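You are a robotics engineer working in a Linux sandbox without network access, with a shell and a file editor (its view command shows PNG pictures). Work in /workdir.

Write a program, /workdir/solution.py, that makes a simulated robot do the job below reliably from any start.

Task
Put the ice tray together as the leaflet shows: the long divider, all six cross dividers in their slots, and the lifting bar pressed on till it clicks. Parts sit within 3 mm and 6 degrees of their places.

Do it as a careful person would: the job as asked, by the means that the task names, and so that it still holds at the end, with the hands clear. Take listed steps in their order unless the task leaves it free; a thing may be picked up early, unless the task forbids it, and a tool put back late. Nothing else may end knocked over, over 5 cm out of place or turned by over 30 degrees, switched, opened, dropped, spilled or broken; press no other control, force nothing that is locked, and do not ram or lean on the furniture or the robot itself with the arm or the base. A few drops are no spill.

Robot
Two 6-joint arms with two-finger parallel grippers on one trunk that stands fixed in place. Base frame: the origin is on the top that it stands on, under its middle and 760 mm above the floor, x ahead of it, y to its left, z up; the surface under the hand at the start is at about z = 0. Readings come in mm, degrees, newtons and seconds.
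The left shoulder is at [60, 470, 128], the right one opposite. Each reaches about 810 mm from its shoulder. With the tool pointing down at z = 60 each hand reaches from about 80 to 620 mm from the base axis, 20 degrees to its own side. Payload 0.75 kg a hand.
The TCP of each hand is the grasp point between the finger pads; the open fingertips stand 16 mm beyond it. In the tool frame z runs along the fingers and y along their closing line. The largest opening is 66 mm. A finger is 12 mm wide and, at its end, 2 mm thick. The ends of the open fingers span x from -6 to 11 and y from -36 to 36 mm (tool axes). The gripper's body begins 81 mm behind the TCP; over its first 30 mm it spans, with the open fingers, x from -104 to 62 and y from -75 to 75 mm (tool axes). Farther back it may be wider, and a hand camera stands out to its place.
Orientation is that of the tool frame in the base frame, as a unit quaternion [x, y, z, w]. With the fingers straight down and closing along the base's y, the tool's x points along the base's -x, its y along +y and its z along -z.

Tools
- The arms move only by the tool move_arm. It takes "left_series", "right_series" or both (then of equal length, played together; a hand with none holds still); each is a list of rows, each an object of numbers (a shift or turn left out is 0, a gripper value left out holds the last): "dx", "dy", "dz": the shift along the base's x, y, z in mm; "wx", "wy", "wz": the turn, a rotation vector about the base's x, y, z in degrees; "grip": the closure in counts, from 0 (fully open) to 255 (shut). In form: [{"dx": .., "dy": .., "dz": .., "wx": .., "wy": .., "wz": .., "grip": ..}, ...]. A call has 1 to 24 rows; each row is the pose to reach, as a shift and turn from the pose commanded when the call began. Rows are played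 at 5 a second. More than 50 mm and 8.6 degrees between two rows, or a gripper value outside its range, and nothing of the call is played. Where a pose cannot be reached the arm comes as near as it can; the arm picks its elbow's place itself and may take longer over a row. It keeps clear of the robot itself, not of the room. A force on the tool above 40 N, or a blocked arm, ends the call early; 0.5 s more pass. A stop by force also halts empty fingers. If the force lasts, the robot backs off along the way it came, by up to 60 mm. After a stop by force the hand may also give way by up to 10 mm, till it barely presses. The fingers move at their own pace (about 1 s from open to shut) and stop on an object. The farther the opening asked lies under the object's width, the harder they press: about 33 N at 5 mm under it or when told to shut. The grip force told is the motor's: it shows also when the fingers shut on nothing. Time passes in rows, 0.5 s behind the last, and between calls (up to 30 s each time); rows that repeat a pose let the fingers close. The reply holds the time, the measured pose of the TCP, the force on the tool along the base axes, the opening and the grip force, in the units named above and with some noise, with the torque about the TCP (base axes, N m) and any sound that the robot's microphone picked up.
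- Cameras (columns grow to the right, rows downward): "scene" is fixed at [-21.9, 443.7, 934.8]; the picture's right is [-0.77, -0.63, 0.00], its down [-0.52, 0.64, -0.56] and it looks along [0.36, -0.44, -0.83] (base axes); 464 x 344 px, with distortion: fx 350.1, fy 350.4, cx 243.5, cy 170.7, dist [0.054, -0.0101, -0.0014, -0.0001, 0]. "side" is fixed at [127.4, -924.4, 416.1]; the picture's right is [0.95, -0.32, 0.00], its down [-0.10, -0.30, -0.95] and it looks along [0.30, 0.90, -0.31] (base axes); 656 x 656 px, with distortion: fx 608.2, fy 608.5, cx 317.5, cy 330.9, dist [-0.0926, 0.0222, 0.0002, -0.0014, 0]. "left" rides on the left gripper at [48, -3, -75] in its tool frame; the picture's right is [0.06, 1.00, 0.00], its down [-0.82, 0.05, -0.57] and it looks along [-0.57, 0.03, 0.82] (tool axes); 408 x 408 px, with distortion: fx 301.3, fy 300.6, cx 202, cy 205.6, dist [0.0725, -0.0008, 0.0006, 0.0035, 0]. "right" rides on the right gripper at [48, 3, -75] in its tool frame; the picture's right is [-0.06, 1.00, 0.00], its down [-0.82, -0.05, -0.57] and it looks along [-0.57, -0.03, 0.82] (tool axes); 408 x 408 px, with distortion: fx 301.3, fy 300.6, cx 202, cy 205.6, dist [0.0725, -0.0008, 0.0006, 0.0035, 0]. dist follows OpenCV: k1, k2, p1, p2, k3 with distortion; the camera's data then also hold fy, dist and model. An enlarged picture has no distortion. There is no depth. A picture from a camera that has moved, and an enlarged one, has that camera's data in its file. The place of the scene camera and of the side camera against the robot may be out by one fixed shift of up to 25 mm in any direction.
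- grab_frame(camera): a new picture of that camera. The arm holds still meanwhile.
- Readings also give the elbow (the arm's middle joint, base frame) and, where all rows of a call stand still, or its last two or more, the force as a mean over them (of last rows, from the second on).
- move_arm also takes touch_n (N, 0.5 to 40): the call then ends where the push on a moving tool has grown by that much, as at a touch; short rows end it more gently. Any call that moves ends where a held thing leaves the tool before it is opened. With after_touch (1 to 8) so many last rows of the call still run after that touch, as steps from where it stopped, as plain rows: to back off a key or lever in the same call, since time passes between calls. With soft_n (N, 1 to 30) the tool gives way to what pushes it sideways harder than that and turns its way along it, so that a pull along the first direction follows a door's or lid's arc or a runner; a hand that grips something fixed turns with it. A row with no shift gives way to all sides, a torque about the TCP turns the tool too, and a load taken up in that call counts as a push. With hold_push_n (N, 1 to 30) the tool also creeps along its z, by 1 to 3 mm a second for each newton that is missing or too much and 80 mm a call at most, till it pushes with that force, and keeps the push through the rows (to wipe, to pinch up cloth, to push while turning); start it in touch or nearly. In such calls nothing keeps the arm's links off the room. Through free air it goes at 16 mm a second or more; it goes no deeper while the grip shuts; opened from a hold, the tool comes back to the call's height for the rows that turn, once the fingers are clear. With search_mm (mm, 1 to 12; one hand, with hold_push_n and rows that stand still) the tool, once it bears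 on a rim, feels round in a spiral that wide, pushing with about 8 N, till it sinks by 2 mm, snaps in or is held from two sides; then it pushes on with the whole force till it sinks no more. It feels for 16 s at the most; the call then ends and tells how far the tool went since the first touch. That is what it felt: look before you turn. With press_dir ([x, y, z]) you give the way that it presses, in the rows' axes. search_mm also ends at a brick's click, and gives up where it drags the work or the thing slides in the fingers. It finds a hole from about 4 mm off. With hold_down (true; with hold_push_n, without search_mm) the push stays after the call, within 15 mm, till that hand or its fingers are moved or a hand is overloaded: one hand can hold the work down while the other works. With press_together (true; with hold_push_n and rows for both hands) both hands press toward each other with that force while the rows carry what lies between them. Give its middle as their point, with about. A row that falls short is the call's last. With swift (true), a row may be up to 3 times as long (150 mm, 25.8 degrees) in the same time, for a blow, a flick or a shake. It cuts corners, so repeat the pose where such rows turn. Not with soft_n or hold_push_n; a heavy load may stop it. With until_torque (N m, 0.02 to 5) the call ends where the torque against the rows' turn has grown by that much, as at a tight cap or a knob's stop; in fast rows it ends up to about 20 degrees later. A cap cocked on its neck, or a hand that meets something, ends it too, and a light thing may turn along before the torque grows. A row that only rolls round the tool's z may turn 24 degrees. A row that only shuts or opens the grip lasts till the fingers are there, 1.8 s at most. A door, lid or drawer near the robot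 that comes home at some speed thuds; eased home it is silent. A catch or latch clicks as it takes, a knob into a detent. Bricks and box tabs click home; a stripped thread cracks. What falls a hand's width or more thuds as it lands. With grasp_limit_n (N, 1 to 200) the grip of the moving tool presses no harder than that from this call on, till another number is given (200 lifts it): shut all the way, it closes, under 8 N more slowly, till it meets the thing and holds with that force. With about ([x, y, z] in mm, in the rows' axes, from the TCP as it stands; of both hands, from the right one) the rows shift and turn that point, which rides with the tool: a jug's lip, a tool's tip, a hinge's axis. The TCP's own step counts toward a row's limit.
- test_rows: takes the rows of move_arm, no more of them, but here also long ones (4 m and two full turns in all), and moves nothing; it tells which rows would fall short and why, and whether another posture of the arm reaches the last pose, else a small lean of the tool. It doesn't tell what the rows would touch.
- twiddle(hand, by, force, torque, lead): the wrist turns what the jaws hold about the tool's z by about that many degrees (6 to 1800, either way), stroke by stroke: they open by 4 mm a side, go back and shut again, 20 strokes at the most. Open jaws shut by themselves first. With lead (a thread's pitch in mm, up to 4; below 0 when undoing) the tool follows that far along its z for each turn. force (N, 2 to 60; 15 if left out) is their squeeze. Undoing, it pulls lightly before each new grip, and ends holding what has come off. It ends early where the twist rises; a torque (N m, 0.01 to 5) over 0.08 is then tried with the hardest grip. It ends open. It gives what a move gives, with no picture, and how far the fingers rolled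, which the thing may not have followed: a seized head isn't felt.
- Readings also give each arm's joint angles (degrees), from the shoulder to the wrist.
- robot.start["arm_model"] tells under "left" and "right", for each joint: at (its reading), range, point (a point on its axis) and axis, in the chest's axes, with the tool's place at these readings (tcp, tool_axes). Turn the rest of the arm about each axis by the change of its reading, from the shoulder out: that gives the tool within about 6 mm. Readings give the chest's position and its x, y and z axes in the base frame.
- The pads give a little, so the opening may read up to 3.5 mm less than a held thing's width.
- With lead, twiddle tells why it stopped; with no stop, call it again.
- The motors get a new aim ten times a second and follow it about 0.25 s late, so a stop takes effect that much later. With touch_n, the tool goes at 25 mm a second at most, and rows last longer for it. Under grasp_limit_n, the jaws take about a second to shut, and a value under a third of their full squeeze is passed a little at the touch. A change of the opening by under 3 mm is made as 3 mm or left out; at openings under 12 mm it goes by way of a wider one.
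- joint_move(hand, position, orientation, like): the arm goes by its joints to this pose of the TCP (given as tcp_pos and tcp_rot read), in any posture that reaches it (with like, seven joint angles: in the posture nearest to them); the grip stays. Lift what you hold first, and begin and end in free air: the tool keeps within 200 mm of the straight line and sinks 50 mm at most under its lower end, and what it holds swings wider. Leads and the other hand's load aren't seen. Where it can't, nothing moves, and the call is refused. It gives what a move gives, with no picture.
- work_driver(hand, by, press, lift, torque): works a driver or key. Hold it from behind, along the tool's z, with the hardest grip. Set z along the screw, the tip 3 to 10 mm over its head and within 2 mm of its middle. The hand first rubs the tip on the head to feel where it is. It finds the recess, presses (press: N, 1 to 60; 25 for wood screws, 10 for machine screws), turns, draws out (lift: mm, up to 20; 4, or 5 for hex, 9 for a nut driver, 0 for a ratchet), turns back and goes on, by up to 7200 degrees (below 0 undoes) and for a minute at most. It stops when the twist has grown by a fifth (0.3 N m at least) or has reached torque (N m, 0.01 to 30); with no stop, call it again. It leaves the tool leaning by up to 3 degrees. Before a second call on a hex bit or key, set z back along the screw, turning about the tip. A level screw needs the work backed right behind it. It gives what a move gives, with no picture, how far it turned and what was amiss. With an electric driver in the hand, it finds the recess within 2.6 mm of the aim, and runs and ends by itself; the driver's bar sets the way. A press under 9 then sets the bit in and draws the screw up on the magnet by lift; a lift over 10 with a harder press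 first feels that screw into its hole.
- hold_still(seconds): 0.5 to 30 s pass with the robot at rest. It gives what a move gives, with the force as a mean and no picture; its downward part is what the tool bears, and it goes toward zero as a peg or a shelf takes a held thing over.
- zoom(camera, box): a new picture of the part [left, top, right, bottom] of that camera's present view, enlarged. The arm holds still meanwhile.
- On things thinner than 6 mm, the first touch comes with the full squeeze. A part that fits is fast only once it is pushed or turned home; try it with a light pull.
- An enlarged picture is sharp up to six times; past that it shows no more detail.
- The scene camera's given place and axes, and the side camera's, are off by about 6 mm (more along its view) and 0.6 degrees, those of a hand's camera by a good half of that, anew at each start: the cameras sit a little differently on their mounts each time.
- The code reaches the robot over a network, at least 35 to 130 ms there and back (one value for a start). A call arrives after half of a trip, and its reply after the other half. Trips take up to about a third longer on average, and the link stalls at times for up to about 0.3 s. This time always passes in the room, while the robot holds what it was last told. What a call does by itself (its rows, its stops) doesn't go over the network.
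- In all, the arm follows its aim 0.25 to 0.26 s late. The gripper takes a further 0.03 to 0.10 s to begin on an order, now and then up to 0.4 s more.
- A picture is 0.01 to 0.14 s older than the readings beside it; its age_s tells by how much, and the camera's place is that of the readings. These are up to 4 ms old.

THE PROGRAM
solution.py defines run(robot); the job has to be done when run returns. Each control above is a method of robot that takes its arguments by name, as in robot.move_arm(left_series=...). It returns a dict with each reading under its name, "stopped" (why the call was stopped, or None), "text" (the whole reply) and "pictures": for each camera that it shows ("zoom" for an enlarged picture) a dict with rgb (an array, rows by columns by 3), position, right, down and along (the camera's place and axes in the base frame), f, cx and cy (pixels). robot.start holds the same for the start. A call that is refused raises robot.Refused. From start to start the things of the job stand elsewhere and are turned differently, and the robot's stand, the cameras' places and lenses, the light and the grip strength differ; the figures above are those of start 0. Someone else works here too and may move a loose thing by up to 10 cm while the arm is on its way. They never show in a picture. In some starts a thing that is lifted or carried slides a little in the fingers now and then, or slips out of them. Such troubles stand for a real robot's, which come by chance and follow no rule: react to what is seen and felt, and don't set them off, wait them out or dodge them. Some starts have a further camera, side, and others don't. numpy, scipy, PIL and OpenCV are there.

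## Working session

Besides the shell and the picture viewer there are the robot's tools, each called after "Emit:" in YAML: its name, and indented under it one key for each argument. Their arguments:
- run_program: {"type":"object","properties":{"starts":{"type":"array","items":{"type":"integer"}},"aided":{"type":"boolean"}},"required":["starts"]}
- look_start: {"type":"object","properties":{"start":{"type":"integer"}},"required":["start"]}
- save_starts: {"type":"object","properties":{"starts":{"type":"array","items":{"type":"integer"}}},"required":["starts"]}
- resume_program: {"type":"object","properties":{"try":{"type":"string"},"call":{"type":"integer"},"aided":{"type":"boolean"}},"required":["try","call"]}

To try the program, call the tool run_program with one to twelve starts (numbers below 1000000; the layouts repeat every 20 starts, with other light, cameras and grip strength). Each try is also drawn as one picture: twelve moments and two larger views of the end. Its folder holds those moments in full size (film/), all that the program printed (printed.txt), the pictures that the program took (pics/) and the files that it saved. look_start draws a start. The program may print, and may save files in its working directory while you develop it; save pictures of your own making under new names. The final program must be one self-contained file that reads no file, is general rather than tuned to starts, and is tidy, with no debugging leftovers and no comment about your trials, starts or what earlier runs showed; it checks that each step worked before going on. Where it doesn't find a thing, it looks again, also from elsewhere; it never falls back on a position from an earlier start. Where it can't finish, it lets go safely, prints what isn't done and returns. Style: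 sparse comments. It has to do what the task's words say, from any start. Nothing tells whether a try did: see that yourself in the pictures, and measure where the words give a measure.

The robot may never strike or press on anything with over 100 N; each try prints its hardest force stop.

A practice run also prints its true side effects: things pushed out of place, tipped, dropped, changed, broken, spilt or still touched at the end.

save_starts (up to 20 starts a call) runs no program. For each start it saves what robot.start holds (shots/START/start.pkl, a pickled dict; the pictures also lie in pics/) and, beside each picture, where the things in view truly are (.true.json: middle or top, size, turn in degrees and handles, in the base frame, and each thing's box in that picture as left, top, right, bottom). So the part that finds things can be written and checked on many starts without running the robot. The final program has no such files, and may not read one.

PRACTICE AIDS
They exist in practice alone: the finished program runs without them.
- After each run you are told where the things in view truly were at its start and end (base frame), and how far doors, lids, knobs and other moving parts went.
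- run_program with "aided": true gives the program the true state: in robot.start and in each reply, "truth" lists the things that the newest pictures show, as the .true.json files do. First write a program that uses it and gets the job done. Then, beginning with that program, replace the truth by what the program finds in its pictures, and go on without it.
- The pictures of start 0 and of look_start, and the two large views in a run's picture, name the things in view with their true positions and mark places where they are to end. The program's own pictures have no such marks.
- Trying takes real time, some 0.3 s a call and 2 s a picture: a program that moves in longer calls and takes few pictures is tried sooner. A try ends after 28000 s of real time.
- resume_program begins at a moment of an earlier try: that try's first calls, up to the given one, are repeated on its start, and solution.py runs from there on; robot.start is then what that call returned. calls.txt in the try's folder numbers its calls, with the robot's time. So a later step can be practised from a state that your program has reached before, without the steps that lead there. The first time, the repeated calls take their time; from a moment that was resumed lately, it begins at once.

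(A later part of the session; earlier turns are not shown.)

```bash
cd /workdir; cat src/g_job.py
```

```text
# ---------------------------------------------------------------- the job

class Job(Scene):
    def __init__(self, robot):
        super().__init__(robot)
        self.troubles = Trouble, robot.Refused, np.linalg.LinAlgError
        self.tray_home, self.open_steps = None, list(self.parts)

    def stretch(self, poses):
        """For tray poses (x, y, yaw), how far from a shoulder its farthest slot lies."""
        axis = SLOTS[-1] * np.c_[np.cos(poses[:, 2] * RAD), np.sin(poses[:, 2] * RAD)]
        return np.max([norm(poses[:, :2] + k * axis - arm.tool.points[0, :2], axis=1)
                       for arm in self.arms for k in (1, -1)], axis=0)

    def room(self, start, goal):
        """Whether the tray can slide from start to goal without meeting anything."""
        ring = np.array(rectangle(-123, 123, -51, 51))
        rim = np.c_[np.linspace(ring, np.roll(ring, 1, 0), 12).reshape(-1, 2), np.zeros(48)]
        things = [t for t in self.obstacles(self.tray) if t.parent is None]
        gaps = []
        for p in np.linspace(start, goal, 9):
            points = apply(flat(*p), rim)
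            gaps.append(min((np.abs(apply(inv(t.world()), points))[:, :2] - t.size[:2] / 2).max(1).min() for t in things))
        return min(gaps) > min(8, gaps[0] - 1, gaps[-1] - 1), gaps[-1]

    def tray_now(self):
        return np.array([*self.tray.T[:2, 3], heading(self.tray.T[:3, 0])])

    def bring_tray(self):
        """Slides the tray to the nearest pose in which both hands reach all its slots upright."""
        now = self.tray_now()
        if self.stretch(now[None])[0] < 562:
            return
        moves = np.mgrid[-200:201:10, -200:201:10, -90:91:6].reshape(3, -1).T
        goals = now + moves[np.argsort(norm(moves * [1, 1, 1.3], axis=1))]
        for goal in goals[(self.stretch(goals) < 548) & (goals[:, 0] > 235)]:
            free, gap = self.room(now, goal)
            if free and gap > 15:
                self.tray_home = now if self.tray_home is None else self.tray_home
                return self.slide_tray(flat(*goal))
        raise Trouble("there is no room to bring the tray within reach")

    def return_tray(self):
        if self.tray_home is not None:
            now = self.tray_now()
            goal = now + np.r_[self.tray_home[:2] - now[:2], wrap(self.tray_home[2] - now[2], 180)]
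            if self.room(now, goal)[0]:
                self.slide_tray(flat(*goal))

    def slide_tray(self, goal):
        """Takes the tray by its wall and slides it over the table."""
        start, options = self.tray.world(), []
        for arm, side, turn in itertools.product(self.arms, *[(np.eye(4), TURNED)] * 2):
            G = side @ flat(0, 49.5, 0) @ turn @ pose((PAD, 0, 39), DOWN)
            ends = [arm.tool.reach(raised(T @ G, 60)) for T in (start, goal)]
            if all(q is not None for q in ends) and abs(ends[0][5] - ends[1][5]) < 150 and not self.held(arm):
                options.append((max(abs(q[5]) / 10 - q[2] for q in ends), arm, G))
        if not options:
            raise Trouble("the tray is out of reach")
        _, arm, G = min(options, key=lambda o: o[0])
        watcher = self.other(arm)
        self.watch_from(watcher)
        arm.open(24)
        arm.go(raised(start @ G, 100))
        arm.feel()
        for height in (55, 26):
            arm.settle(raised(self.tray.world() @ G, height))
            if not any([self.see(watcher.look(self.tray_outline()), self.tray), self.see(arm.look(), self.tray)]):
                raise Trouble("the tray is not where it was")
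        arm.settle(raised(self.tray.world() @ G, 20))
        arm.go(self.tray.world() @ G, 60)
        arm.shut(3)
        held = inv(arm.tool.T) @ self.tray.world()
        arm.go(goal @ G, 70, free=False)
        T = arm.tool.T @ held
        self.tray.T = flat(T[0, 3], T[1, 3], heading(T[:3, 0]))
        self.belief.reset(self.tray, [4, 4, 0.3, 0.05, 0.05, 3])
        arm.open(24)
        arm.go(raised(arm.tool.T, 100), 100, free=False)
        self.see(arm.look(), self.tray)
        self.check_tray(watcher)

    def meeting(self, giver, part, grasp):
        """Where a part held by its edges can be passed on: its pose and the other hand's grasp."""
        sign = 1 if giver is self.right else -1
        taken = min(part.face_grasps(), key=lambda g: g.T[0, 0] * grasp.T[0, 3])
        up, across = unit(np.array([0, sign, 1])), unit(np.array([0, sign, -1])) * grasp.T[1, 2]
        for x, y in itertools.product((280, 240, 320), (0, -50, -100)):
            T = pose((x, y * sign, 160), np.array([np.cross(across, up), across, up]).T)
            if all(arm.tool.reach(back(T @ g.T, d)) is not None
                   for arm, g in ((giver, grasp), (self.other(giver), taken)) for d in (0, 110)):
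                return T, taken
        return None

    def choose(self, part):
        """The hand and the grasp that take the part with most room to spare."""
        T, options = part.world(), []
        for grasp in part.face_grasps() + part.edge_grasps():
            tool = T @ grasp.T
            lean = np.degrees(np.arccos(-tool[2, 2].clip(-1, 1)))
            if lean > 50:
                continue
            room = clearance(apply(T, grasp.hull()), self.obstacles(part))
            for arm in self.arms:
                ends = [arm.tool.reach(back(tool, d)) for d in (0, 90)]
                if all(q is not None for q in ends) and (not grasp.rank or self.meeting(arm, part, grasp)):
                    # a tightly folded arm is stiff, a stretched one soft and unsure
                    posture = max(ends[0][2] - 125, 0) / 3 + max(90 - ends[0][2], 0) / 30 + abs(ends[0][5]) / 200
                    cost = 4 * bool(grasp.rank) + grasp.rank - 4 * min(room, 2.5) + lean / 20 + posture
                    options.append((cost, arm, grasp, room, ends[0]))
        if not options:
            raise Trouble(f"the {part.name} is out of reach")
        log("grasp", *[(o[1].side, o[2].rank, o[2].T[:3, 3], round(float(o[3]), 1), o[4].round()) for o in sorted(options, key=lambda o: o[0])[:3]])
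        return min(options, key=lambda o: o[0])[1:3]

    def see_part(self, arm, part):
        """Updates a part that is about to be taken from the hand's own picture."""
        view, belief = arm.look(), self.belief
        seen = part.parent in self.fixtures and self.see(view, part.parent)
        if part.parent is None:
            self.see_nearest(view, part.middle())
        if not belief.measure(view, part, slack=np.array([4, 3, 3, 5, 4, 2])) and not seen:
            raise Trouble(f"the {part.name} is not where it was")

    def take(self, arm, part, grasp):
        """Closes in on the part along the fingers and grips it."""
        arm.open(min(66, grasp.width + 33))
        arm.go(back(part.world() @ grasp.T, 90))
        arm.feel()
        self.see_part(arm, part)
        for distance in (grasp.depth + 14, grasp.depth + 6):
            arm.settle(back(part.world() @ grasp.T, distance))
            self.see_part(arm, part)
        arm.open(grasp.opening)
        arm.settle(back(part.world() @ grasp.T, grasp.depth + 3))
        arm.go(part.world() @ grasp.T, 60)
        log("at grasp", untwist(inv(part.world() @ grasp.T) @ arm.tool.T))
        arm.shut(grasp.width)
        offset = untwist(grasp.T @ inv(arm.tool.T) @ part.world())
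        part.parent, part.T, part.grasp = arm.tool, inv(grasp.T) @ twist(offset * grasp.free), grasp
        self.belief.reset(part, 0.35 + grasp.free * [1.2, 1.2, 1.2, 0, 0.7, 0.7] + np.r_[0, 0, 0, 3, 0, 0] * bool(grasp.rank))

    def see_held(self, view, part):
        self.belief.doubt(part, 0.12 + part.grasp.free * [1.5, 1.5, 2.5, 0, 1.5, 1.5])
        return self.belief.measure(view, part, slack=1 + part.grasp.free * [6, 6, 8, 0, 10, 10])

    def holder(self, part):
        return next((arm for arm in self.arms if part.parent is arm.tool), None)

    def pick(self, part):
        if part.parent in self.fixtures:
            self.belief.reset(part, [1.5, 0.3, 0.2, 1.5, 0.1, 0.3])
        arm, grasp = self.choose(part)
        self.watch_from(self.other(arm))
        self.take(arm, part, grasp)

    def lift(self, part):
        arm = self.holder(part)
        arm.go(raised(arm.tool.T, 25), 50, free=False)
        arm.go(raised(arm.tool.T, 65), free=False)
        self.see_held(arm.look(), part)
        log("in hand", untwist(part.grasp.T @ part.T))

    def hand_over(self, part):
        """Passes a part that is held by its edges to the other hand, which takes it by its faces."""
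        giver, grasp = self.holder(part), part.grasp
        T, taken = self.meeting(giver, part, grasp)
        self.watch_from(self.other(giver))
        giver.go(T @ inv(part.T), 120)
        self.see_held(giver.look(), part)
        log("in hand", untwist(part.grasp.T @ part.T))
        self.take(self.other(giver), part, taken)
        giver.open(grasp.opening)
        giver.go(back(giver.tool.T, 90), 80, free=False)
        self.watch_from(giver)
        self.see_held(self.holder(part).look(), part)
        log("in hand", untwist(part.grasp.T @ part.T))

    def aim(self, part, height):
        """The tool's pose that holds the part this high over its place."""
        return raised(self.tray.world() @ part.place, height) @ inv(part.T)

    def error(self, part):
        """How far the part is from its place, which it may take either way round."""
        return min((untwist(inv(self.tray.world() @ part.place @ turn) @ part.world()) for turn in (np.eye(4), TURNED)),
                   key=lambda error: norm(error[3:]))

    def in_place(self, part, height=0.0):
        error = self.error(part)
        return norm(error[:2]) < 2.8 and abs(error[2]) < 2.5 + height and norm(error[3:]) < 4

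    def watch(self, part):
        """Both cameras look at the tray and the part in the hand; gives how far it is from its place."""
        arm = self.holder(part)
        views = self.other(arm).look(np.vstack([self.tray_outline(), part.outline()])), arm.look()
        seen = np.array([(self.see(view, self.tray), self.see_held(view, part)) for view in views])
        log("error", self.error(part))
        if not seen.any(0).all():
            raise Trouble(f"the tray or the {part.name} is not where it was")
        return self.error(part)

    def insert(self, part):
        """Carries the part over its slot and threads it in."""
        arm, entry, options = self.holder(part), part.entry, []
        for part.place in (part.place, part.place @ TURNED):
            q = arm.tool.reach(self.aim(part, 40))
            options += [] if q is None else [(abs(q[5] - arm.tool.q[5]) + abs(q[5]), part.place)]
        if not options:
            raise Trouble(f"the place of the {part.name} is out of reach")
        part.place = min(options, key=lambda o: o[0])[1]
        self.watch_from(self.other(arm))
        arm.go(self.aim(part, entry + 55))
        arm.feel()
        arm.settle(self.aim(part, entry + 22))
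        self.watch(part)
        for _ in range(3):
            arm.settle(self.aim(part, entry + 6), 0.8)
            error = self.watch(part)
            if norm(error[:2]) < 1.2 and norm(error[3:]) < 1:
                break
        for top, low in ((entry + 1, entry - 8), (9, 0)) if part is self.bar else ((entry + 1, entry - 14),):
            arm.wiggle(self.aim(part, top), self.aim(part, low), 1.5, (top - low) // 4 + 1)
            error = self.watch(part)
            if error[2] > low + 6.5 or norm(error[3:]) > 3:
                raise Trouble(f"the {part.name} caught on its way in")

    def push_home(self, part):
        arm = self.holder(part)
        if (part.world()[:3, 0] @ (self.tray.world() @ part.place)[:3, 0]) < 0:
            part.place = part.place @ TURNED
        for depth in (2, 6):
            arm.go(self.aim(part, -depth), 40, free=False)
            self.watch(part)
            if self.in_place(part):
                return
        raise Trouble(f"the {part.name} did not go home")

    def clicked(self):
        return any("snap" in arm.heard for arm in self.arms)

    def press(self, arm):
        """Leans on the bar, harder step by step, till it clicks."""
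        rest, start = arm.command, arm.tool.T[2, 3]
        for depth in range(10, 70, 5):
            if self.clicked() or arm.force[2] > 32 or start - arm.tool.T[2, 3] > 12:
                break
            arm.play([arm.tool.solve(raised(arm.tool.forward(rest), -depth), rest)] * 2)
            log("press", depth, arm.force, round(start - arm.tool.T[2, 3], 1), arm.heard)
        arm.play(np.linspace(arm.command, rest, 4)[1:])
        if not self.clicked():
            raise Trouble("the lifting bar did not click")

    def release(self, part):
        arm = self.holder(part)
        arm.open(part.size[1] + 14)
        part.parent, part.T = self.tray, part.place
        arm.go(raised(arm.tool.T, 30), 60, free=False)
        arm.go(raised(arm.tool.T, 60))
        if self.amiss([part], self.other(arm).look(self.tray_outline()), arm.look()):
            raise Trouble(f"the {part.name} is not in its place")

    def amiss(self, parts, *views):
        """Those of the parts in the tray that the pictures do not show in their places."""
        unseen = list(parts)
        for part in parts:
            self.belief.reset(part, [0.5, 0.5, 2, 1, 1, 0.3])
        for view in views:
            self.see(view, self.tray)
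            for part in parts:
                if self.belief.measure(view, part) and part in unseen:
                    unseen.remove(part)
        log("seated", *[(part not in unseen, self.error(part)) for part in parts])
        return [part for part in parts if part in unseen or not self.in_place(part)]

    def set_down(self, part):
        """Lays the part in the hand on a free spot of the table."""
        arm, options = self.holder(part), []
        footprint = np.mgrid[-1:1:21j, -1:1:7j, 5:6].reshape(3, -1).T * [part.size[0] / 2, part.size[2] + 15, 1]
        for x, y, yaw in itertools.product(range(200, 401, 40), range(-400, 401, 40), range(0, 360, 90)):
            spot = flat(x, y, yaw)
            room = clearance(apply(spot, footprint), self.obstacles(part))
            if room > 4:
                options.append((norm(spot[:3, 3] - part.middle()), spot))
        for _, spot in sorted(options, key=lambda o: o[0]):
            tool = spot @ pose(R=DOWN @ part.grasp.T[:3, :3].T) @ inv(part.T)
            tool = raised(tool, 1 - apply(tool @ inv(arm.tool.T), part.outline())[:, 2].min())
            if all(arm.tool.reach(raised(tool, z)) is not None for z in (0, 90)) and self.apart(arm, tool):
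                arm.go(raised(tool, 90))
                arm.go(tool, 60, free=False)
                part.attach(None)
                part.lost = True
                arm.open(part.grasp.opening + 10)
                return arm.go(raised(arm.tool.T, 110), 100, free=False)
        raise Trouble(f"there is no room to put the {part.name} down")

    def withdraw(self):
        """After trouble: empty hands open, and both hands draw back."""
        for arm in sorted(self.arms, key=lambda a: bool(self.held(a))):
            part = self.held(arm)
            if part and arm.gap < max(1.0, part.grasp.width - 4):
                part.attach(None)
                part.lost, part = True, None
            if not part and arm.gap < 60:
                arm.open(arm.gap + 16)
            low = arm.tool.T[2, 3] < 125
            if low or not (part or self.apart(arm, arm.tool.T)):
                arm.go(raised(arm.tool.T, 140 - arm.tool.T[2, 3]) if part else back(arm.tool.T, 90), 60, free=False)
            arm.resume()
            if not part:
                self.watch_from(arm)

    def recover(self, part, regrip):
        """Takes stock again of the tray and of the part."""
        self.withdraw()
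        arm = self.holder(part)
        self.check_tray(self.other(arm) if arm else self.left)
        if arm and (regrip or self.stretch(self.tray_now()[None])[0] >= 562):
            self.set_down(part)
        self.bring_tray()
        if not self.holder(part):
            if part.home and part.parent is part.home[0]:
                self.find(part.parent, part.parent.middle())
            part.lost = True

    def fit(self, part):
        """One go at putting the part into its place, from wherever it is now."""
        if part.lost:
            self.locate(part)
            if self.in_place(part) and (part is not self.bar or self.clicked()):
                part.attach(self.tray)
                return
        in_slot = not self.holder(part) and self.in_place(part, 8)
        if not self.holder(part):
            self.pick(part)
            if not in_slot:
                self.lift(part)
        if part.grasp.rank:
            self.hand_over(part)
        if not in_slot:
            for arm in self.arms:
                arm.heard = ""
            self.insert(part)
        self.push_home(part)
        if part is self.bar:
            self.press(self.holder(part))
        self.release(part)

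    def persist(self, step, recover, tries):
        for attempt in range(tries):
            try:
                if attempt:
                    recover(attempt)
                return step()
            except self.troubles as trouble:
                log("TROUBLE", trouble)
                if attempt == tries - 1:
                    raise
                print(f"Trying again: {trouble}.")

    def install(self, part):
        self.persist(lambda: self.fit(part), lambda attempt: self.recover(part, attempt % 3 == 0), 8)
        self.open_steps.remove(part)

    def plan(self):
        """Gives each part its place; the cross dividers go in from one end."""
        self.long.place, self.bar.place = flat(0, 0, 0, FLOOR), flat(0, 0, 0, 32)
        crosses = sorted(self.crosses, key=lambda c: norm(c.middle() - self.tray.middle()))
        near = np.sign(self.tray.T[0, 0]) * np.sign(wrap(heading(self.tray.T[:3, 0]), 180)) * np.sign(self.rack.T[1, 3])
        for cross, x in zip(crosses, near * SLOTS):
            cross.place = flat(x, 0, 90, FLOOR)
        self.open_steps = [self.long] + crosses + [self.bar]

    def review(self):
        """Looks the fitted parts over from both sides; any that is out of place is to be done again."""
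        for arm in self.arms:
            self.watch_from(arm)
        fitted = self.load(self.tray)[1:]
        for part in self.amiss(fitted, *[arm.look(self.tray_outline()) for arm in self.arms])[::-1]:
            part.lost = True
            self.open_steps.insert(0, part)

    def prepare(self):
        self.survey()
        self.check_tray(self.left)
        self.bring_tray()
        self.plan()

    def assemble(self):
        self.persist(self.prepare, lambda _: self.withdraw(), 4)
        while len(self.open_steps) > 1:
            self.install(self.open_steps[0])
        for _ in range(2):
            self.persist(self.review, lambda _: self.withdraw(), 3)
            for part in list(self.open_steps):
                self.install(part)

    def let_go(self):
        self.withdraw()
        for part in filter(self.holder, self.parts):
            self.set_down(part)
        for arm in self.arms:
            self.watch_from(arm)


def run(robot):
    job = Job(robot)
    try:
        job.assemble()
        job.return_tray()
    except job.troubles as trouble:
        print(f"Giving up: {trouble}.")
    try:
        job.persist(job.let_go, lambda _: None, 3)
    except job.troubles as trouble:
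        print(f"The hands may not be clear: {trouble}.")
    if job.open_steps:
        print("Not done: " + ", ".join(part.name for part in job.open_steps) + ".")
    else:
        print("The ice tray is assembled.")
```

```bash
cd /workdir; cat src/e_arm.py src/f_scene.py
```

```text
# ---------------------------------------------------------------- arms

JOINTS = [0, 1, 3, 4, 5, 6]
KEYS = ("dx", "dy", "dz", "wx", "wy", "wz")


class Trouble(Exception):
    pass


class Chain(Node):
    """An arm's joints; as a node it stands at the tool, and a nudge changes the joints' offsets."""

    def __init__(self, model, chest):
        super().__init__()
        self.home = np.array(model["at"])[JOINTS]
        self.limits = np.array(model["range"])[JOINTS]
        self.points = np.array(model["point"])[JOINTS] + chest
        self.axes = unit(np.array(model["axis"])[JOINTS])
        u, _, vt = np.linalg.svd(np.array(model["tool_axes"]).T)
        self.rest = pose(np.array(model["tcp"]) + chest, u @ vt)
        self.q, self.offsets = self.home.copy(), np.zeros(6)

    def links(self, q):
        """The tool's pose, and a point and the axis of each joint."""
        R, p, points, axes = np.eye(3), np.zeros(3), [], []
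        for point, axis, angle in zip(self.points, self.axes, q - self.home):
            points.append(R @ point + p)
            axes.append(R @ axis)
            R = R @ rot(axis * angle)
            p = points[-1] - R @ point
        return pose(p, R) @ self.rest, np.array(points), np.array(axes)

    def forward(self, q):
        return self.links(q)[0]

    def jacobian(self, q):
        T, points, axes = self.links(q)
        return T, np.vstack([np.cross(axes, T[:3, 3] - points).T * RAD, axes.T])

    def solve(self, T, q):
        q = np.array(q, float)
        for _ in range(40):
            now, J = self.jacobian(q)
            error = np.r_[T[:3, 3] - now[:3, 3], rotvec(T[:3, :3] @ now[:3, :3].T)]
            if np.abs(error).max() < 0.01:
                return q
            step = np.linalg.solve(J.T @ J + 1e-4 * np.eye(6), J.T @ error)
            q += step * min(1.0, 25 / np.abs(step).max())
        return None

    def reach(self, T, margin=5.0):
        """The readings at which the tool truly has this pose, elbow up; None if they are out of range."""
        wrist = apply(T @ inv(self.rest), self.points[4]) - self.points[0]
        turn = wrap(heading(wrist) - heading(self.points[4] - self.points[0]))
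        q = np.array([self.home[0] + turn * self.axes[0, 2], 0, 90, 0, 80, 0])
        q[5] = heading(self.forward(q)[:3, :3].T @ T[:3, 0]) * np.sign(self.axes[5] @ self.rest[:3, 2])
        q = self.solve(T, q)
        if q is None or norm(wrist[:2]) < 130:
            return None
        q = wrap(q - self.offsets)
        return q if self.allows(q, margin) else None

    def allows(self, q, margin):
        inside = np.all(q >= self.limits[:, 0] + margin) and np.all(q <= self.limits[:, 1] - margin)
        return inside and min(q[2], q[4]) > 8 + margin

    def motion(self, frame):
        T, J = self.jacobian(self.q + self.offsets)
        return adjoint(inv(frame) @ pose(T[:3, 3])) @ J

    def nudge(self, step):
        self.offsets = self.offsets + step
        self.T = self.forward(self.q + self.offsets)


class Arm:
    """Moves by the joints, each commanded past its goal by what its friction holds back."""
    LAG = np.array([[-0.17, -1.8, -0.9, -0.15, -0.25, -0.2], [0.17, -0.3, 0.0, 0.15, 0.3, 0.2]])
    STILL = np.array([0.07, 0.1, 0.15, 0.2, 0.2, 0.25])

    def __init__(self, robot, side, belief):
        self.robot, self.side, self.belief = robot, side, belief
        self.tool = Chain(robot.start["arm_model"][side], np.array(robot.start["chest position"]))
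        self.jaws = Node(parent=self.tool)
        self.fingers = [Node(parent=self.jaws, shape=finger_shape(k)) for k in (1, -1)]
        self.bodies = self.fingers + [Node(parent=self.tool, shape=palm_shape())]
        self.read(robot.start)
        self.lens = robot.start["pictures"][side]
        self.camera = Node(inv(self.tool.T) @ camera_pose(self.lens), self.tool)
        self.command, self.in_step, self.lags, self.heard = self.tool.q.copy(), False, [], ""
        belief.scene += self.bodies
        belief.reset(self.tool, [1.3, 1.0, 1.3, 2.5, 2.5, 3.0])
        belief.reset(self.camera, [3, 3, 3, 0.35, 0.35, 0.35])

    def read(self, reply):
        side, tool = self.side, self.tool
        T = pose(reply[side + "_tcp_pos"], Rotation.from_quat(reply[side + "_tcp_rot"]).as_matrix())
        told = np.array(reply[side + "_joint angles"])[JOINTS]
        q = tool.solve(T, told)
        q = told if q is None or np.abs(q - told).max() > 1 else q
        travel = np.abs(q - tool.q).max()
        tool.q = q
        tool.nudge(0)
        if travel > 0.4:
            self.belief.doubt(tool, [min(0.25, 0.03 + 0.005 * travel)] * 6)
        self.reply, self.gap, self.force = reply, reply[side + "_finger_gap"], np.array(reply[side + "_contact_force"])
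        for finger, k in zip(self.fingers, (1, -1)):
            finger.T = pose(Y * k * self.gap / 2)

    def lag(self, q):
        """Command minus reading for each joint near q, when it has run down and when it has run up."""
        total, weight = 0.02 * self.LAG, np.full((2, 6), 0.02)
        for age, (at, way, lag) in enumerate(self.lags[::-1]):
            w = np.array([way < 0, way > 0]) * np.exp(-0.5 * (norm((at - q)[1:3]) / 12) ** 2) * 0.97 ** age
            total, weight = total + w * lag, weight + w
        return total / weight

    def play(self, commands, grip=None):
        """Runs through these joint commands."""
        path = [self.command]
        for q in commands:
            step = untwist(inv(self.tool.forward(path[-1])) @ self.tool.forward(q))
            path += list(np.linspace(path[-1], q, 2 + int(max(norm(step[:3]) / 45, norm(step[3:]) / 7.8)))[1:])
        for k in range(1, len(path), 24):
            start, rows = self.tool.forward(self.command), []
            for T in map(self.tool.forward, path[k:k + 24]):
                step = np.r_[T[:3, 3] - start[:3, 3], rotvec(T[:3, :3] @ start[:3, :3].T)]
                rows.append(dict(zip(KEYS, map(float, step)), **({} if grip is None else {"grip": grip})))
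            self.command = path[k:k + 24][-1]
            self.check(self.robot.move_arm(**{self.side + "_series": rows}))

    def check(self, reply):
        self.read(reply)
        self.in_step &= not reply["stopped"]
        self.heard += str(reply.get("heard", ""))
        if reply["stopped"]:
            self.command = self.tool.q + self.lag(self.tool.q).mean(0)
            raise Trouble(f"the {self.side} arm was stopped ({reply['stopped']})")

    def resume(self):
        """In free air: makes the command known again after a stop."""
        if not self.in_step:
            T, self.in_step = self.tool.forward(self.command), True
            self.check(self.robot.joint_move(hand=self.side, position=T[:3, 3].tolist(),
                                             orientation=Rotation.from_matrix(T[:3, :3]).as_quat().tolist(),
                                             like=np.insert(self.command, 2, 0).tolist()))

    def line(self, goal, speed):
        """Readings along a straight way of the tool, eased at both ends."""
        tool, start = self.tool, self.tool.q
        first, last = tool.forward(start)[:3, 3], tool.forward(goal)[:3, 3]
        poses = [tool.forward(q) for q in np.linspace(start, goal, 9)]
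        turn = 8 * max(norm(untwist(inv(a) @ b)[3:]) for a, b in zip(poses, poses[1:]))
        count = 1 + int(max(norm(last - first) / (0.2 * speed), turn / 7.5))
        times = np.arange(count + 1) / count
        if count > 3:
            times = np.r_[0, 0.35 / count, times[1:-1], 1 - 0.35 / count, 1]
        plain = start + np.outer(times, goal - start)
        path = [tool.solve(pose(first + (last - first) * t, tool.forward(q)[:3, :3]), q) for t, q in zip(times, plain)]
        return np.array(path) if all(q is not None and tool.allows(q, 1.0) for q in path) else plain

    def follow(self, path, free=True):
        path = np.array(path)
        moving = np.ptp(path, axis=0) > self.STILL
        path[:, ~moving] = path[0, ~moving]
        ways = np.sign(np.diff(path, axis=0))
        lags = np.array([self.lag(q) for q in path])
        commands = path + lags.mean(1) + np.vstack([ways[:1], ways]) * (lags[:, 1] - lags[:, 0]) / 2
        self.play(commands)
        if free and norm(self.tool.forward(self.tool.q)[:3, 3] - self.tool.forward(path[-1])[:3, 3]) > 30:
            self.command, self.in_step = self.tool.q + self.lag(self.tool.q).mean(0), False
            raise Trouble(f"the {self.side} arm fell short")
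        if free and self.in_step:
            way = ways[-1]
            origin = np.where(way > 0, path.min(0), path.max(0))
            moved = (self.tool.q - origin) * way > 2 * self.STILL
            stuck = ~moved & ((path[-1] - origin) * way > 4 * self.STILL)
            self.lags.append((self.tool.q, way * (moved | stuck), self.command - self.tool.q + 0.3 * way * stuck))

    def angles(self, T):
        q = self.tool.reach(T, 2.0)
        if q is None:
            raise Trouble(f"the {self.side} arm cannot reach its next pose")
        return q

    def go(self, T, speed=160.0, free=True):
        self.follow(self.line(self.angles(T), speed), free)

    def wiggle(self, first, last, radius, turns):
        """Circles on its way from one pose to another, so that an edge finds its slot."""
        path = [self.tool.q]
        for t in np.linspace(0, 1, 6 * turns + 1)[1:]:
            offset = rot(Z * 360 * turns * t) @ X * radius * min(1, 5 * t, 5 * (1 - t))
            path.append(self.angles(pose(offset) @ first @ twist(t * untwist(inv(first) @ last))))
        self.follow(path, free=False)

    def settle(self, T, tolerance=1.2, rounds=5):
        """Goes to T in free air and corrects by the readings."""
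        for _ in range(rounds):
            self.go(T, 60)
            error = self.tool.T[:3, 3] - T[:3, 3]
            if norm(error * [1, 1, 0.5]) < tolerance and norm(untwist(inv(T) @ self.tool.T)[3:]) < 0.8:
                break

    def feel(self):
        """Rocks the joints a little to learn their friction here."""
        q = self.tool.q
        if not any(norm((at - q)[1:3]) < 10 and way[1] < 0 and way[2] for at, way, _ in self.lags):
            for k in (1, 0):
                self.follow(self.line(q + k * np.array([1, -3, -2.5, 1.5, 2, 1.5]), 60))

    def open(self, width):
        self.play([self.command], grip=int(np.clip(round((66.1 - width) / 0.26), 0, 255)))

    def shut(self, width):
        """Grips a thing of this width."""
        self.play([self.command], grip=255)
        self.play([self.command] * 2)
        log("gap", self.gap, width, self.reply[self.side + "_grip_force"])
        if not max(1.0, width - 3.5) < self.gap < width + 2.5:
            raise Trouble(f"the {self.side} hand did not get the grip it meant")

    def look(self, points=None):
        """A picture from the hand's camera, enlarged on these points."""
        height, width = self.lens["rgb"].shape[:2]
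        box = [0, 0, width, height]
        if points is not None:
            P = apply(inv(self.camera.world()), points)
            uv = P[:, :2] / np.maximum(P[:, 2:], 1) * self.lens["f"] + [self.lens["cx"], self.lens["cy"]]
            side = int(np.clip(np.ptp(uv, axis=0).max() * 1.1 + 14, 80, min(width, height)))
            corner = np.clip((uv.min(0) + uv.max(0) - side) / 2, 0, [width - side, height - side]).astype(int)
            box = [int(v) for v in (*corner, *(corner + side))]
        return View(self.robot.zoom(camera=self.side, box=box)["pictures"]["zoom"], self.camera)

    def viewpoint(self, target, distance, azimuth, slope, off=18):
        """The tool's pose for looking at target along this azimuth, slope degrees from straight down."""
        R = rot(Z * azimuth) @ rot(Y * (off - slope)) @ DOWN
        back = rot(Z * azimuth) @ rot(-Y * slope) @ Z
        return pose(np.asarray(target) + distance * back - R @ self.camera.T[:3, 3], R)


# ---------------------------------------------------------------- the things

TURNED = flat(0, 0, 180)
PAD = 3.2  # the middle of the finger pads lies this far along the tool's x
TIP = 16.0


def corners(T, low, high):
    return apply(T, np.stack(np.meshgrid(*zip(low, high)), -1).reshape(-1, 3))


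def back(T, distance):
    return T @ pose(-Z * distance)


class Thing(Node):
    """Something on the table, with its size and the patch of colour that it shows from above."""

    def __init__(self, name, shape, size, colour, patch):
        super().__init__(shape=shape, name=name)
        self.size, self.colour, self.patch = np.array(size, float), colour, patch

    def outline(self):
        return corners(self.world(), self.size * [-0.5, -0.5, 0], self.size * [0.5, 0.5, 1])

    def middle(self):
        return apply(self.world(), Z * self.size[2] / 2)


class Part(Thing):
    """A piece to be fitted.

    It is carried by its faces, at x = hold with the fingertips at z = tip; lying flat, it is taken
    by its edges at one of the pairs (x, height) in edges. It meets the tray entry above its place.
    """

    def __init__(self, name, shape, size, colour, patch, hold, tip, edges, entry):
        super().__init__(name, shape, size, colour, patch)
        self.hold, self.tip, self.edges, self.entry = hold, tip, edges, entry
        self.place, self.home, self.grasp, self.lost = np.eye(4), None, None, False

    def face_grasps(self):
        G = pose((PAD - self.hold, 0, self.tip + TIP), DOWN)
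        return [Grasp(turn @ G, self.size[1], self.size[2] - self.tip) for turn in (np.eye(4), TURNED)]

    def edge_grasps(self):
        half, grasps = self.size[1] / 2, []
        for rank, (x, height) in enumerate(self.edges):
            for a, b, c in itertools.product((1, -1), repeat=3):
                R = np.array([np.cross(b * Z, c * Y), b * Z, c * Y]).T
                tip = np.array([a * x, c * min(half, 3), height / 2])
                grasps.append(Grasp(pose(tip - R @ (PAD, 0, TIP), R), height, half + min(half, 3), 1 + rank))
        return grasps


class Grasp:
    """The tool's pose in a part's frame, the width between the fingers and how deep they reach."""

    def __init__(self, T, width, depth, rank=0):
        self.T, self.width, self.depth, self.rank = T, width, depth, rank
        self.opening = width + 13
        closing = np.abs(T[:3, 1])
        self.free = np.r_[1 - closing, closing]  # the ways in which the part can slide between the pads

    def hull(self):
        """Points on the fingers, open and shut, and on the gripper's body, in the part's frame."""
        points = [corners(self.T, (-104, -75, -111), (62, 75, -81))]
        for z, gap in itertools.product((TIP - 3, 8, 0, -10, -25, -40), (self.width, self.opening)):
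            wide, thick = 5 + 0.225 * (TIP - z), 1.8 + 0.325 * (TIP - z)
            for y in (gap / 2, gap / 2 + thick):
                points.append(corners(self.T, (PAD - wide, -y, z), (PAD + wide, y, z)))
        return np.vstack(points)


class Scene:
    """What stands on the table, and the ways of looking at it."""

    def __init__(self, robot):
        self.belief = Belief()
        self.arms = self.left, self.right = [Arm(robot, side, self.belief) for side in ("left", "right")]
        self.tray = Thing("tray", tray_shape(), (246, 102, 36), PALE, (243, 99, 34))
        self.rack = Thing("rack", rack_shape(), (240, 120, 22), WOOD, (240, 120, 10))
        self.board = Thing("board", board_shape(), (260, 120, 22), WOOD, (260, 120, 10))
        self.fixtures = [self.board, self.rack, self.tray]
        self.long = Part("long divider", long_shape(), (239, 3, 42), PALE, (239, 34, 10), 0, 17, [(34, 34)], 32)
        self.crosses = [Part(f"cross divider {k + 1}", cross_shape(), (95, 3, 47.7), BLUE, (95, 44, 15),
                             19.2, 25.7, [(33, 47.7)], 34) for k in range(6)]
        self.bar = Part("lifting bar", bar_shape(), (216, 12, 36), RED, (86, 20, 20), 0, 19,
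                        [(34, 36), (58, 10), (78, 10), (100, 10)], 20)
        self.parts = [self.long] + self.crosses + [self.bar]
        self.long.parent, self.long.T = self.board, flat(0, 30, 0, 10)
        for cross, x in zip(self.crosses, RACK_SLOTS):
            cross.parent, cross.T = self.rack, flat(x, 0, 90, 10)
        for part in self.parts[:-1]:
            part.home = part.parent, part.T
        self.bar.lost, self.bar.depth_error = True, 0.015

    def other(self, arm):
        return self.left if arm is self.right else self.right

    def held(self, arm):
        return next((part for part in self.parts if part.parent is arm.tool), None)

    def load(self, thing):
        """A thing and the parts that stand in it."""
        return [thing] + [part for part in self.parts if part.parent is thing]

    def obstacles(self, part):
        return [b for b in self.belief.scene if b is not part and isinstance(b, Thing)]

    def show(self, things, present=True):
        self.belief.scene = [b for b in self.belief.scene if b not in things] + things * present

    def see(self, view, thing):
        """Updates the tray, the rack or the board from a picture."""
        self.belief.doubt(thing, [0.5, 0.5, 0, 0, 0, 0.2])
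        return self.belief.measure(view, thing, self.load(thing), np.array([10, 10, 0, 0, 0, 4]))

    def see_nearest(self, view, point):
        """Ties a picture to the nearest known thing, which steadies the camera's pose."""
        known = [t for t in self.fixtures if t in self.belief.scene]
        return self.see(view, min(known, key=lambda t: norm(t.middle() - point)))

    def snapshot(self, view, point):
        """Fixes a picture in the room, so that it stays good when the hand moves on."""
        self.see_nearest(view, point)
        view.camera = Node(view.camera.world())
        return view

    def look_down(self, point, azimuth=0):
        """An overview from a free hand above this point."""
        arm = self.left if point[1] > 0 else self.right
        arm = self.other(arm) if self.held(arm) else arm
        for turn, slope in itertools.product((0, 35, 70), (20, 38)):
            place = arm.viewpoint((point[0], point[1], 0), 420, azimuth + turn * (1 if arm is self.right else -1), slope, 20)
            if arm.tool.reach(place) is not None and self.apart(arm, place):
                arm.go(place)
                arm.open(66)
                return arm, arm.look()
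        return arm, None

    def apart(self, arm, place):
        return norm(back(place, 80)[:3, 3] - back(self.other(arm).tool.T, 80)[:3, 3]) > 250

    def places(self, first):
        """Where to look for a thing: at first, from two sides, and then all over the table."""
        spots = sorted(([290, y] for y in (-300, -150, 0, 150, 300)), key=lambda p: norm(p - first[:2]))
        return [(first, 0), (first, 40)] + [(spot, 0) for spot in spots]

    def area(self, point):
        return max(point[0] - 190, 90), min(point[0] + 190, 480), point[1] - 190, point[1] + 190

    def find(self, thing, first):
        """Looks for the tray, the rack or the board."""
        belief, load = self.belief, self.load(thing)
        self.show(load, False)
        for point, azimuth in self.places(first):
            _, view = self.look_down(point, azimuth)
            if view is None:
                continue
            found = [(0.0,)]
            for guess in view.rectangles(thing.colour, thing.patch, self.area(point), self.left.bodies + self.right.bodies):
                for turn in (0, 180) if thing is self.board else (0,):
                    thing.T = guess @ flat(0, 0, turn)
                    belief.reset(thing, [7, 7, 0.3, 0.05, 0.05, 3])
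                    found.append(belief.match([view], thing, load, tries=2) + (thing.T,))
                if max(f[0] for f in found) > 0.75:
                    break
            quality, *best = max(found, key=lambda f: f[0])
            if quality > 0.62:
                thing.T = best[2]
                belief.accept(*best[:2])
                return self.show(load)
        raise Trouble(f"the {thing.name} is not to be seen")

    def locate(self, part):
        """Looks for a loose part: in its holder, in its slot, or lying anywhere."""
        first = part.middle()
        part.attach(None)
        self.show([part], False)
        slots = [(self.tray, part.place)] + [part.home] * bool(part.home)
        slots = [(holder, T) for holder, T in slots if norm((holder.world() @ T)[:2, 3] - first[:2]) < 70]
        for point, azimuth in self.places(first):
            arm, view = self.look_down(point, azimuth)
            if view is None:
                continue
            self.snapshot(view, np.r_[point[:2], 0])
            guesses = [([raised(holder.world() @ T, z) for z in (0, 12, 26)], [4, 0.7, 4, 3, 5, 1]) for holder, T in slots]
            masks = [b for b in self.belief.scene if getattr(b, "colour", part.colour) == part.colour]
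            for patch in view.rectangles(part.colour, part.patch, self.area(point), masks, 2):
                centre = raised(patch, part.patch[2])
                guesses.append(([centre @ pose(R=rot(X * roll)) @ pose(-Z * 0.55 * part.size[2])
                                 for roll in (0, 70, -70, 110, -110)], [6, 7, 7, 10, 8, 3]))
            slots = []
            for poses, sigma in guesses:
                quality, T = self.inspect(arm, part, poses, sigma, view)
                if quality > 0.52:
                    part.T, part.lost = T, False
                    self.belief.reset(part, [2, 2, 2, 3, 1.5, 1])
                    return self.show([part])
        part.T = pose(first)
        raise Trouble(f"the {part.name} is not to be seen")

    def inspect(self, arm, part, poses, sigma, overview):
        """Tries these poses of the part on two close pictures; gives the best quality and pose."""
        part.T, places = poses[0], {}
        centre = part.middle()
        for turn in range(0, 360, 15):
            place = arm.viewpoint(centre, 290, heading(part.T[:3, 0]) + turn, 36, 24)
            q = arm.tool.reach(place)
            if q is not None and abs(q[5]) < 135 and q[2] < 140 and self.apart(arm, place):
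                places[turn] = place
        pair = max(itertools.combinations(places, 2), default=places,
                   key=lambda p: min(abs(wrap(p[0] - p[1])), 110) - sum(abs(abs(wrap(a, 180)) - 25) for a in p) / 4)
        views, found = [overview], []
        for turn in pair:
            arm.go(places[turn])
            views.append(self.snapshot(arm.look(), centre))
        for part.T in poses:
            self.belief.reset(part, sigma)
            found.append(self.belief.match(views, part, [part], tries=2)[:2])
        log("inspect", [round(f[0], 2) for f in found], *[(T[:3, 3], T[:3, 2] * 10) for _, T in [max(found, key=lambda f: f[0])]])
        return max(found, key=lambda f: f[0])

    def tray_outline(self):
        return corners(self.tray.world(), (-130, -55, 0), (130, 55, 60))

    def watch_from(self, arm):
        """Sets a hand where its camera sees the tray askew, clear of the other hand."""
        T, sign = self.tray.world(), 1 if arm is self.right else -1
        azimuths = sorted(sign * np.arange(45, 101, 5),
                          key=lambda a: abs(a - 70 * sign) / 200 - abs(np.sin(2 * RAD * (a - heading(T[:3, 0])))))
        places = [arm.viewpoint(apply(T, (0, 0, 35)), 390, azimuth, 53, 21) for azimuth in azimuths]
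        places = [place for place in places if arm.tool.reach(place) is not None]
        if not places:
            raise Trouble("there is no place to watch the tray from")
        if norm(untwist(inv(arm.tool.T) @ places[0])) > 35:
            arm.go(places[0])
        if arm.gap < 60 and not self.held(arm):
            arm.open(66)

    def check_tray(self, arm):
        """Makes sure where the tray stands."""
        self.watch_from(arm)
        if not self.see(arm.look(self.tray_outline()), self.tray):
            self.watch_from(self.other(arm))
            self.find(self.tray, self.tray.middle())
            self.watch_from(arm)
            self.see(arm.look(self.tray_outline()), self.tray)

    def survey(self):
        for arm in self.arms:
            arm.resume()
            self.belief.measure(arm.look(), arm.jaws, arm.fingers)
        self.find(self.board, np.array([280, -310]))
        self.find(self.rack, np.array([280, 270]))
        self.find(self.tray, np.array([300, 0]))
        self.bar.T = self.board.world()
```

```bash
cd /workdir; cat src/a_geom.py src/b_shape.py src/d_belief.py
```

```text
"""Assembles the ice tray: long divider, six cross dividers, lifting bar.

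One hand carries a part while the other hand's camera watches. Edge models of
the parts are fitted to the pictures, and the carrying hand is steered by that.
Units: mm, degrees, newtons.
"""
import itertools

import cv2
import numpy as np
from scipy.spatial.transform import Rotation

X, Y, Z = np.eye(3)
DOWN = np.diag([-1.0, 1.0, -1.0])
RAD = np.pi / 180


# ---------------------------------------------------------------- poses

def rot(vector):
    return cv2.Rodrigues(np.asarray(vector, float) * RAD)[0]


def rotvec(R):
    return Rotation.from_matrix(R).as_rotvec(degrees=True)


def pose(p=(0, 0, 0), R=None):
    T = np.eye(4)
    T[:3, 3] = p
    if R is not None:
        T[:3, :3] = R
    return T


def inv(T):
    return pose(-T[:3, :3].T @ T[:3, 3], T[:3, :3].T)


def twist(v):
    return pose(v[:3], rot(v[3:]))


def untwist(T):
    return np.r_[T[:3, 3], rotvec(T[:3, :3])]


def adjoint(T):
    """Carries a small twist from the frame T into the frame that T is given in."""
    R = T[:3, :3]
    return np.block([[R, RAD * np.cross(T[:3, 3], R.T).T], [np.zeros((3, 3)), R]])


def apply(T, points):
    return np.asarray(points, float) @ T[:3, :3].T + T[:3, 3]


def flat(x, y, yaw, z=0.0):
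    return pose((x, y, z), rot(Z * yaw))


def raised(T, height):
    return pose(Z * height) @ T


def heading(v):
    return np.degrees(np.arctan2(v[1], v[0]))


def wrap(angle, period=360.0):
    return (angle + period / 2) % period - period / 2


def unit(v):
    return v / np.maximum(np.linalg.norm(v, axis=-1, keepdims=True), 1e-9)


norm = np.linalg.norm


# ---------------------------------------------------------------- shapes

PALE, BLUE, RED, WOOD, ANY = range(5)


class Shape:
    """Edges to look for, convex solids that hide them, and points on the faces."""

    def __init__(self):
        self.edges, self.solids, self.skin = [], [], []

    def edge(self, a, b, colour, radius=0.0, out=(0, 0, 0), cone=-1.0):
        """A rounded edge shows as an outline only where that faces within cone of out."""
        for side in (1, -1) if radius else (0,):
            self.edges.append(np.r_[a, b, radius * side, out, cone, colour])

    def slab(self, x0, x1, low, high, y0, y1, T):
        """A solid between x0 and x1 under the line high and over the line low."""
        planes = [(-1, 0, 0, x0), (1, 0, 0, -x1), (0, -1, 0, y0), (0, 1, 0, -y1)]
        for (z0, z1), sign in ((low, -1), (high, 1)):
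            slope = (z1 - z0) / (x1 - x0)
            planes.append(sign * np.array([-slope, 0, 1, slope * x0 - z0]) / np.hypot(slope, 1))
        self.solids.append(np.array(planes, float) @ inv(T))

    def box(self, low, high, T=np.eye(4)):
        self.slab(low[0], high[0], (low[2],) * 2, (high[2],) * 2, low[1], high[1], T)

    def prism(self, outline, y0, y1, colour, T=np.eye(4), faces=(0, 1), skin=0.0):
        """An outline in x and z, drawn out along y."""
        P = np.array(outline, float)
        sides = list(zip(P, np.roll(P, -1, 0)))
        for a, b in sides:
            for y in np.array([y0, y1])[list(faces)]:
                self.edge(apply(T, (a[0], y, a[1])), apply(T, (b[0], y, b[1])), colour)
            self.edge(apply(T, (a[0], y0, a[1])), apply(T, (a[0], y1, a[1])), colour)
        cuts = np.unique(P[:, 0].round(4))
        for x0, x1 in zip(cuts, cuts[1:]):
            lines = sorted((tuple(a[1] + (b[1] - a[1]) * (np.array([x0, x1]) - a[0]) / (b[0] - a[0]))
                            for a, b in sides if min(a[0], b[0]) < (x0 + x1) / 2 < max(a[0], b[0])), key=sum)
            for low, high in zip(lines[::2], lines[1::2]):
                self.slab(x0, x1, low, high, y0, y1, T)
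        if skin:
            ring = P.astype(np.float32)
            for x in np.arange(P[:, 0].min() + 2, P[:, 0].max(), skin):
                for z in np.arange(P[:, 1].min() + 2, P[:, 1].max(), skin):
                    if cv2.pointPolygonTest(ring, (x, z), True) > 1.4:
                        self.skin += [(x, y0, z, colour, *-Y), (x, y1, z, colour, *Y)]

    def rounded_box(self, low, high, r, colour, T=np.eye(4)):
        corner = np.array([low, high], float) + [[r], [-r]]
        for axis in range(3):
            j, k = (axis + 1) % 3, (axis + 2) % 3
            for m in (0, 1):
                for n in (0, 1):
                    ends, out = corner.copy(), np.zeros(3)
                    ends[:, j], ends[:, k] = corner[m, j], corner[n, k]
                    out[j], out[k] = 2 * m - 1, 2 * n - 1
                    self.edge(*apply(T, ends), colour, r, T[:3, :3] @ unit(out), 0.7)
        self.box(corner[0] - 0.65 * r, corner[1] + 0.65 * r, T)

    def frustum(self, tip, base, colour):
        """A solid between two rectangles, each given by its corners in order."""
        corners = np.vstack([tip, base])
        planes = []
        for face in [(0, 1, 2), (4, 5, 6)] + [(k, (k + 1) % 4, k + 4) for k in range(4)]:
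            a, b, c = corners[list(face)]
            normal = unit(np.cross(b - a, c - a))
            normal *= np.sign(normal @ (a - corners.mean(0)))
            planes.append(np.r_[normal, -normal @ a])
        self.solids.append(planes)
        for k in range(4):
            self.edge(tip[k], tip[(k + 1) % 4], colour)
            self.edge(tip[k], base[k], colour)

    def done(self, spacing=1.5, favour=0.0):
        """Spreads points along the edges; favour gives short edges more than their share."""
        self.edges, self.solids = np.array(self.edges).reshape(-1, 12), np.array(self.solids, np.float32)
        self.skin = np.array(self.skin).reshape(-1, 7)
        length = norm(self.edges[:, 3:6] - self.edges[:, :3], axis=1)
        share = (20 / np.maximum(length, 10)) ** favour * np.where(self.edges[:, 11] == ANY, 0.4, 1)
        counts = np.maximum((length / spacing * share).round().astype(int), 1)
        self.owner = np.repeat(np.arange(len(counts)), counts)
        self.along = np.concatenate([[]] + [(np.arange(n) + 0.5) / n for n in counts])
        self.span = (length / counts)[self.owner]
        return self


def mirrored(half):
    return half + [(-x, z) for x, z in half[::-1]]


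def rectangle(x0, x1, y0, y1):
    return [(x0, y0), (x1, y0), (x1, y1), (x0, y1)]


# Each thing has its origin under its middle, x along its length and z up.
FLOOR = 4.0
SLOTS = (np.arange(6) - 2.5) * 34
RACK_SLOTS = (np.arange(6) - 2.5) * 38


def tray_shape():
    s = Shape()
    walls = [(121.8, 49.6, 44.15, 48.3, SLOTS), (49.6, 121.8, 115.1, 120.1, [0])] * 2
    for k, (length, rim, front, wall, slots) in enumerate(walls):
        T = flat(0, 0, 90 * k)
        s.edge(*apply(T, [(5 - length, rim, 34.8), (length - 5, rim, 34.8)]), PALE, 1.2, Z, -0.1)
        s.box((-length, rim - 0.85, 0), (length, rim + 0.85, 35.6), T)
        for x in slots:
            for side in (1, -1):
                inner, outer = x + 1.75 * side, x + 5.1 * side
                rib = [(inner, FLOOR), (outer, FLOOR), (outer, 33.7), (inner, 28.4)]
                s.prism(rib, front, wall, PALE, T, faces=(0,))
                s.edge(*apply(T, [(outer, wall, 33.7), (inner, wall, 28.4)]), PALE)
    s.box((-121.8, -49.6, 0), (121.8, 49.6, FLOOR - 0.3))
    return s.done()


def long_shape():
    half = [(114.5, 0), (119.5, 5), (119.5, 42), (110.7, 42), (108.2, 37.3), (108.2, 34)]
    for x in SLOTS[:2:-1]:
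        half += [(x + 3.5, 34), (x + 1.75, 30), (x + 1.75, 17), (x - 1.75, 17), (x - 1.75, 30), (x - 3.5, 34)]
    s = Shape()
    s.prism(mirrored(half), -1.5, 1.5, PALE, skin=6)
    return s.done()


def cross_shape():
    half = [(1.85, 17.2), (1.85, 4.5), (4, 0), (42.6, 0), (47.3, 4.8), (47.3, 44.5), (44.5, 47.7),
            (10.3, 47.7), (7.5, 42.7), (7.5, 26.7)]
    s = Shape()
    s.prism(mirrored(half), -1.5, 1.5, BLUE, skin=5)
    return s.done()


def bar_shape():
    s = Shape()
    s.prism(mirrored([(1.7, 6), (1.7, 3.5), (3.7, 0), (6, 0), (6, 10.1)]), -108, 108, ANY, flat(0, 0, 90))
    s.box((-108, -6, 6), (108, 6, 10.1))
    s.rounded_box((-43.7, -5.7, 8), (43.7, 5.7, 36), 3, RED)
    for x in np.arange(-38, 39, 5):
        s.skin += [(x, 5.7 * k, z, RED, *Y * k) for k in (1, -1) for z in (15, 20, 26, 32)] + [(x, 0, 36, RED, *Z)]
    return s.done(1.2, 0.55)


def rack_shape():
    s = Shape()
    s.rounded_box((-120, -60, 0), (120, 60, 10), 1.9, WOOD)
    for x in RACK_SLOTS:
        for x0 in (x + 2, x - 7.8):
            s.prism(rectangle(x0, x0 + 5.8, 10, 21.2), -44.6, 44.6, WOOD)
    return s.done(2.5)


def board_shape():
    s = Shape()
    s.rounded_box((-130, -60, 0), (130, 60, 10), 1.9, WOOD)
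    for y0 in (31.9, 22.2):
        s.prism(rectangle(-90, 90, 10, 21.2), y0, y0 + 5.9, WOOD)
    s.prism(rectangle(-72, 72, 10, 21.6), -31.4, -28.6, WOOD)
    return s.done(2.5)


def finger_shape(side):
    s = Shape()
    tip = np.c_[rectangle(-1.8, 8.2, 0.33 * side, 1.8 * side), [16] * 4]
    base = np.c_[rectangle(-13.8, 21.35, 1.66 * side, 20 * side), [-40] * 4]
    s.frustum(tip, base, ANY)
    s.box((-20, min(3 * side, 28 * side), -81), (27, max(3 * side, 28 * side), -42))
    return s.done(0.4)


def palm_shape():
    s = Shape()
    s.box((-60, -75, -140), (62, 75, -88))
    return s.done()


# ---------------------------------------------------------------- belief

class Belief:
    """A Kalman filter over the poses of the things, the camera mounts and the joints' offsets."""

    def __init__(self):
        self.nodes, self.covariance, self.scene = [], np.zeros((0, 0)), []

    def block(self, node):
        if node not in self.nodes:
            self.nodes.append(node)
            self.covariance = np.pad(self.covariance, (0, 6))
        k = 6 * self.nodes.index(node)
        return slice(k, k + 6)

    def doubt(self, node, sigma):
        k = self.block(node)
        self.covariance[k, k] += np.diag(np.square(sigma))

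    def reset(self, node, sigma):
        k = self.block(node)
        self.covariance[k], self.covariance[:, k] = 0, 0
        self.doubt(node, sigma)

    def relation(self, node, other):
        """How nudges of all nodes move the one node against the other."""
        signs = [int(node.rides_on(n)) - int(other.rides_on(n)) for n in self.nodes]
        return np.hstack([sign * n.motion(node.world()) if sign else np.zeros((6, 6))
                          for sign, n in zip(signs, self.nodes)])

    def spread(self, node, other):
        H = self.relation(node, other)
        return H @ self.covariance @ H.T

    def match(self, views, node, bodies, good=0.8, tries=3, slack=0.0):
        """The best fit of the bodies in the pictures: its quality, the node's pose and the fit."""
        spread = 2 * self.spread(node, views[0].camera) + np.diag(np.square(np.array([1, 1, 1, .3, .3, .3]) + slack))
        scene = self.scene + [b for b in bodies if b not in self.scene]
        prior, best = node.T, (-1.0, node.T, None)
        for seed in range(tries + 1):
            fit = Fit(views, node, bodies, scene, spread)
            if seed:
                fit.search(seed)
            quality, count = fit.refine()
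            away = fit.offset()
            quality = quality * ramp(count, 10, 40) - 0.004 * min(away @ fit.firmness @ away, 100)
            if quality > best[0]:
                best = quality, node.T, fit
            node.T = prior
            if seed and best[0] > good:
                break
        return best

    def accept(self, T, fit):
        """Takes a fit in as a measurement of its node against the camera."""
        node, view = fit.node, fit.views[0]
        noise = np.linalg.inv(fit.information + 1e-4 * np.eye(6))
        seen = untwist(inv(node.T) @ T) + noise @ fit.pull
        ray = np.r_[apply(inv(node.world()), view.eye()), 0, 0, 0]
        noise = noise + np.diag([0.15, 0.15, 0.15, 0.1, 0.1, 0.1]) ** 2 + np.outer(ray, ray) * node.depth_error ** 2
        H = self.relation(node, view.camera)
        gain = np.linalg.solve(H @ self.covariance @ H.T + noise, H @ self.covariance).T
        for n, step in zip(self.nodes, (gain @ seen).reshape(-1, 6)):
            n.nudge(step)
        rest = np.eye(len(gain)) - gain @ H
        self.covariance = rest @ self.covariance @ rest.T + gain @ noise @ gain.T

    def measure(self, view, node, bodies=None, slack=None):
        """Updates the node from a picture; slack is how far it may have been shifted unnoticed."""
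        bodies = bodies or [node]
        best = self.match([view], node, bodies, 0.8 if len(bodies) > 1 else 0.87)
        if best[0] < 0.62 and slack is not None:
            wider = self.match([view], node, bodies, tries=5, slack=slack)
            if wider[0] > max(0.6, best[0] + 0.1):
                best = wider
                self.doubt(node, slack)
        if best[0] >= 0.5:
            self.accept(*best[1:])
        return best[0] >= 0.5
```

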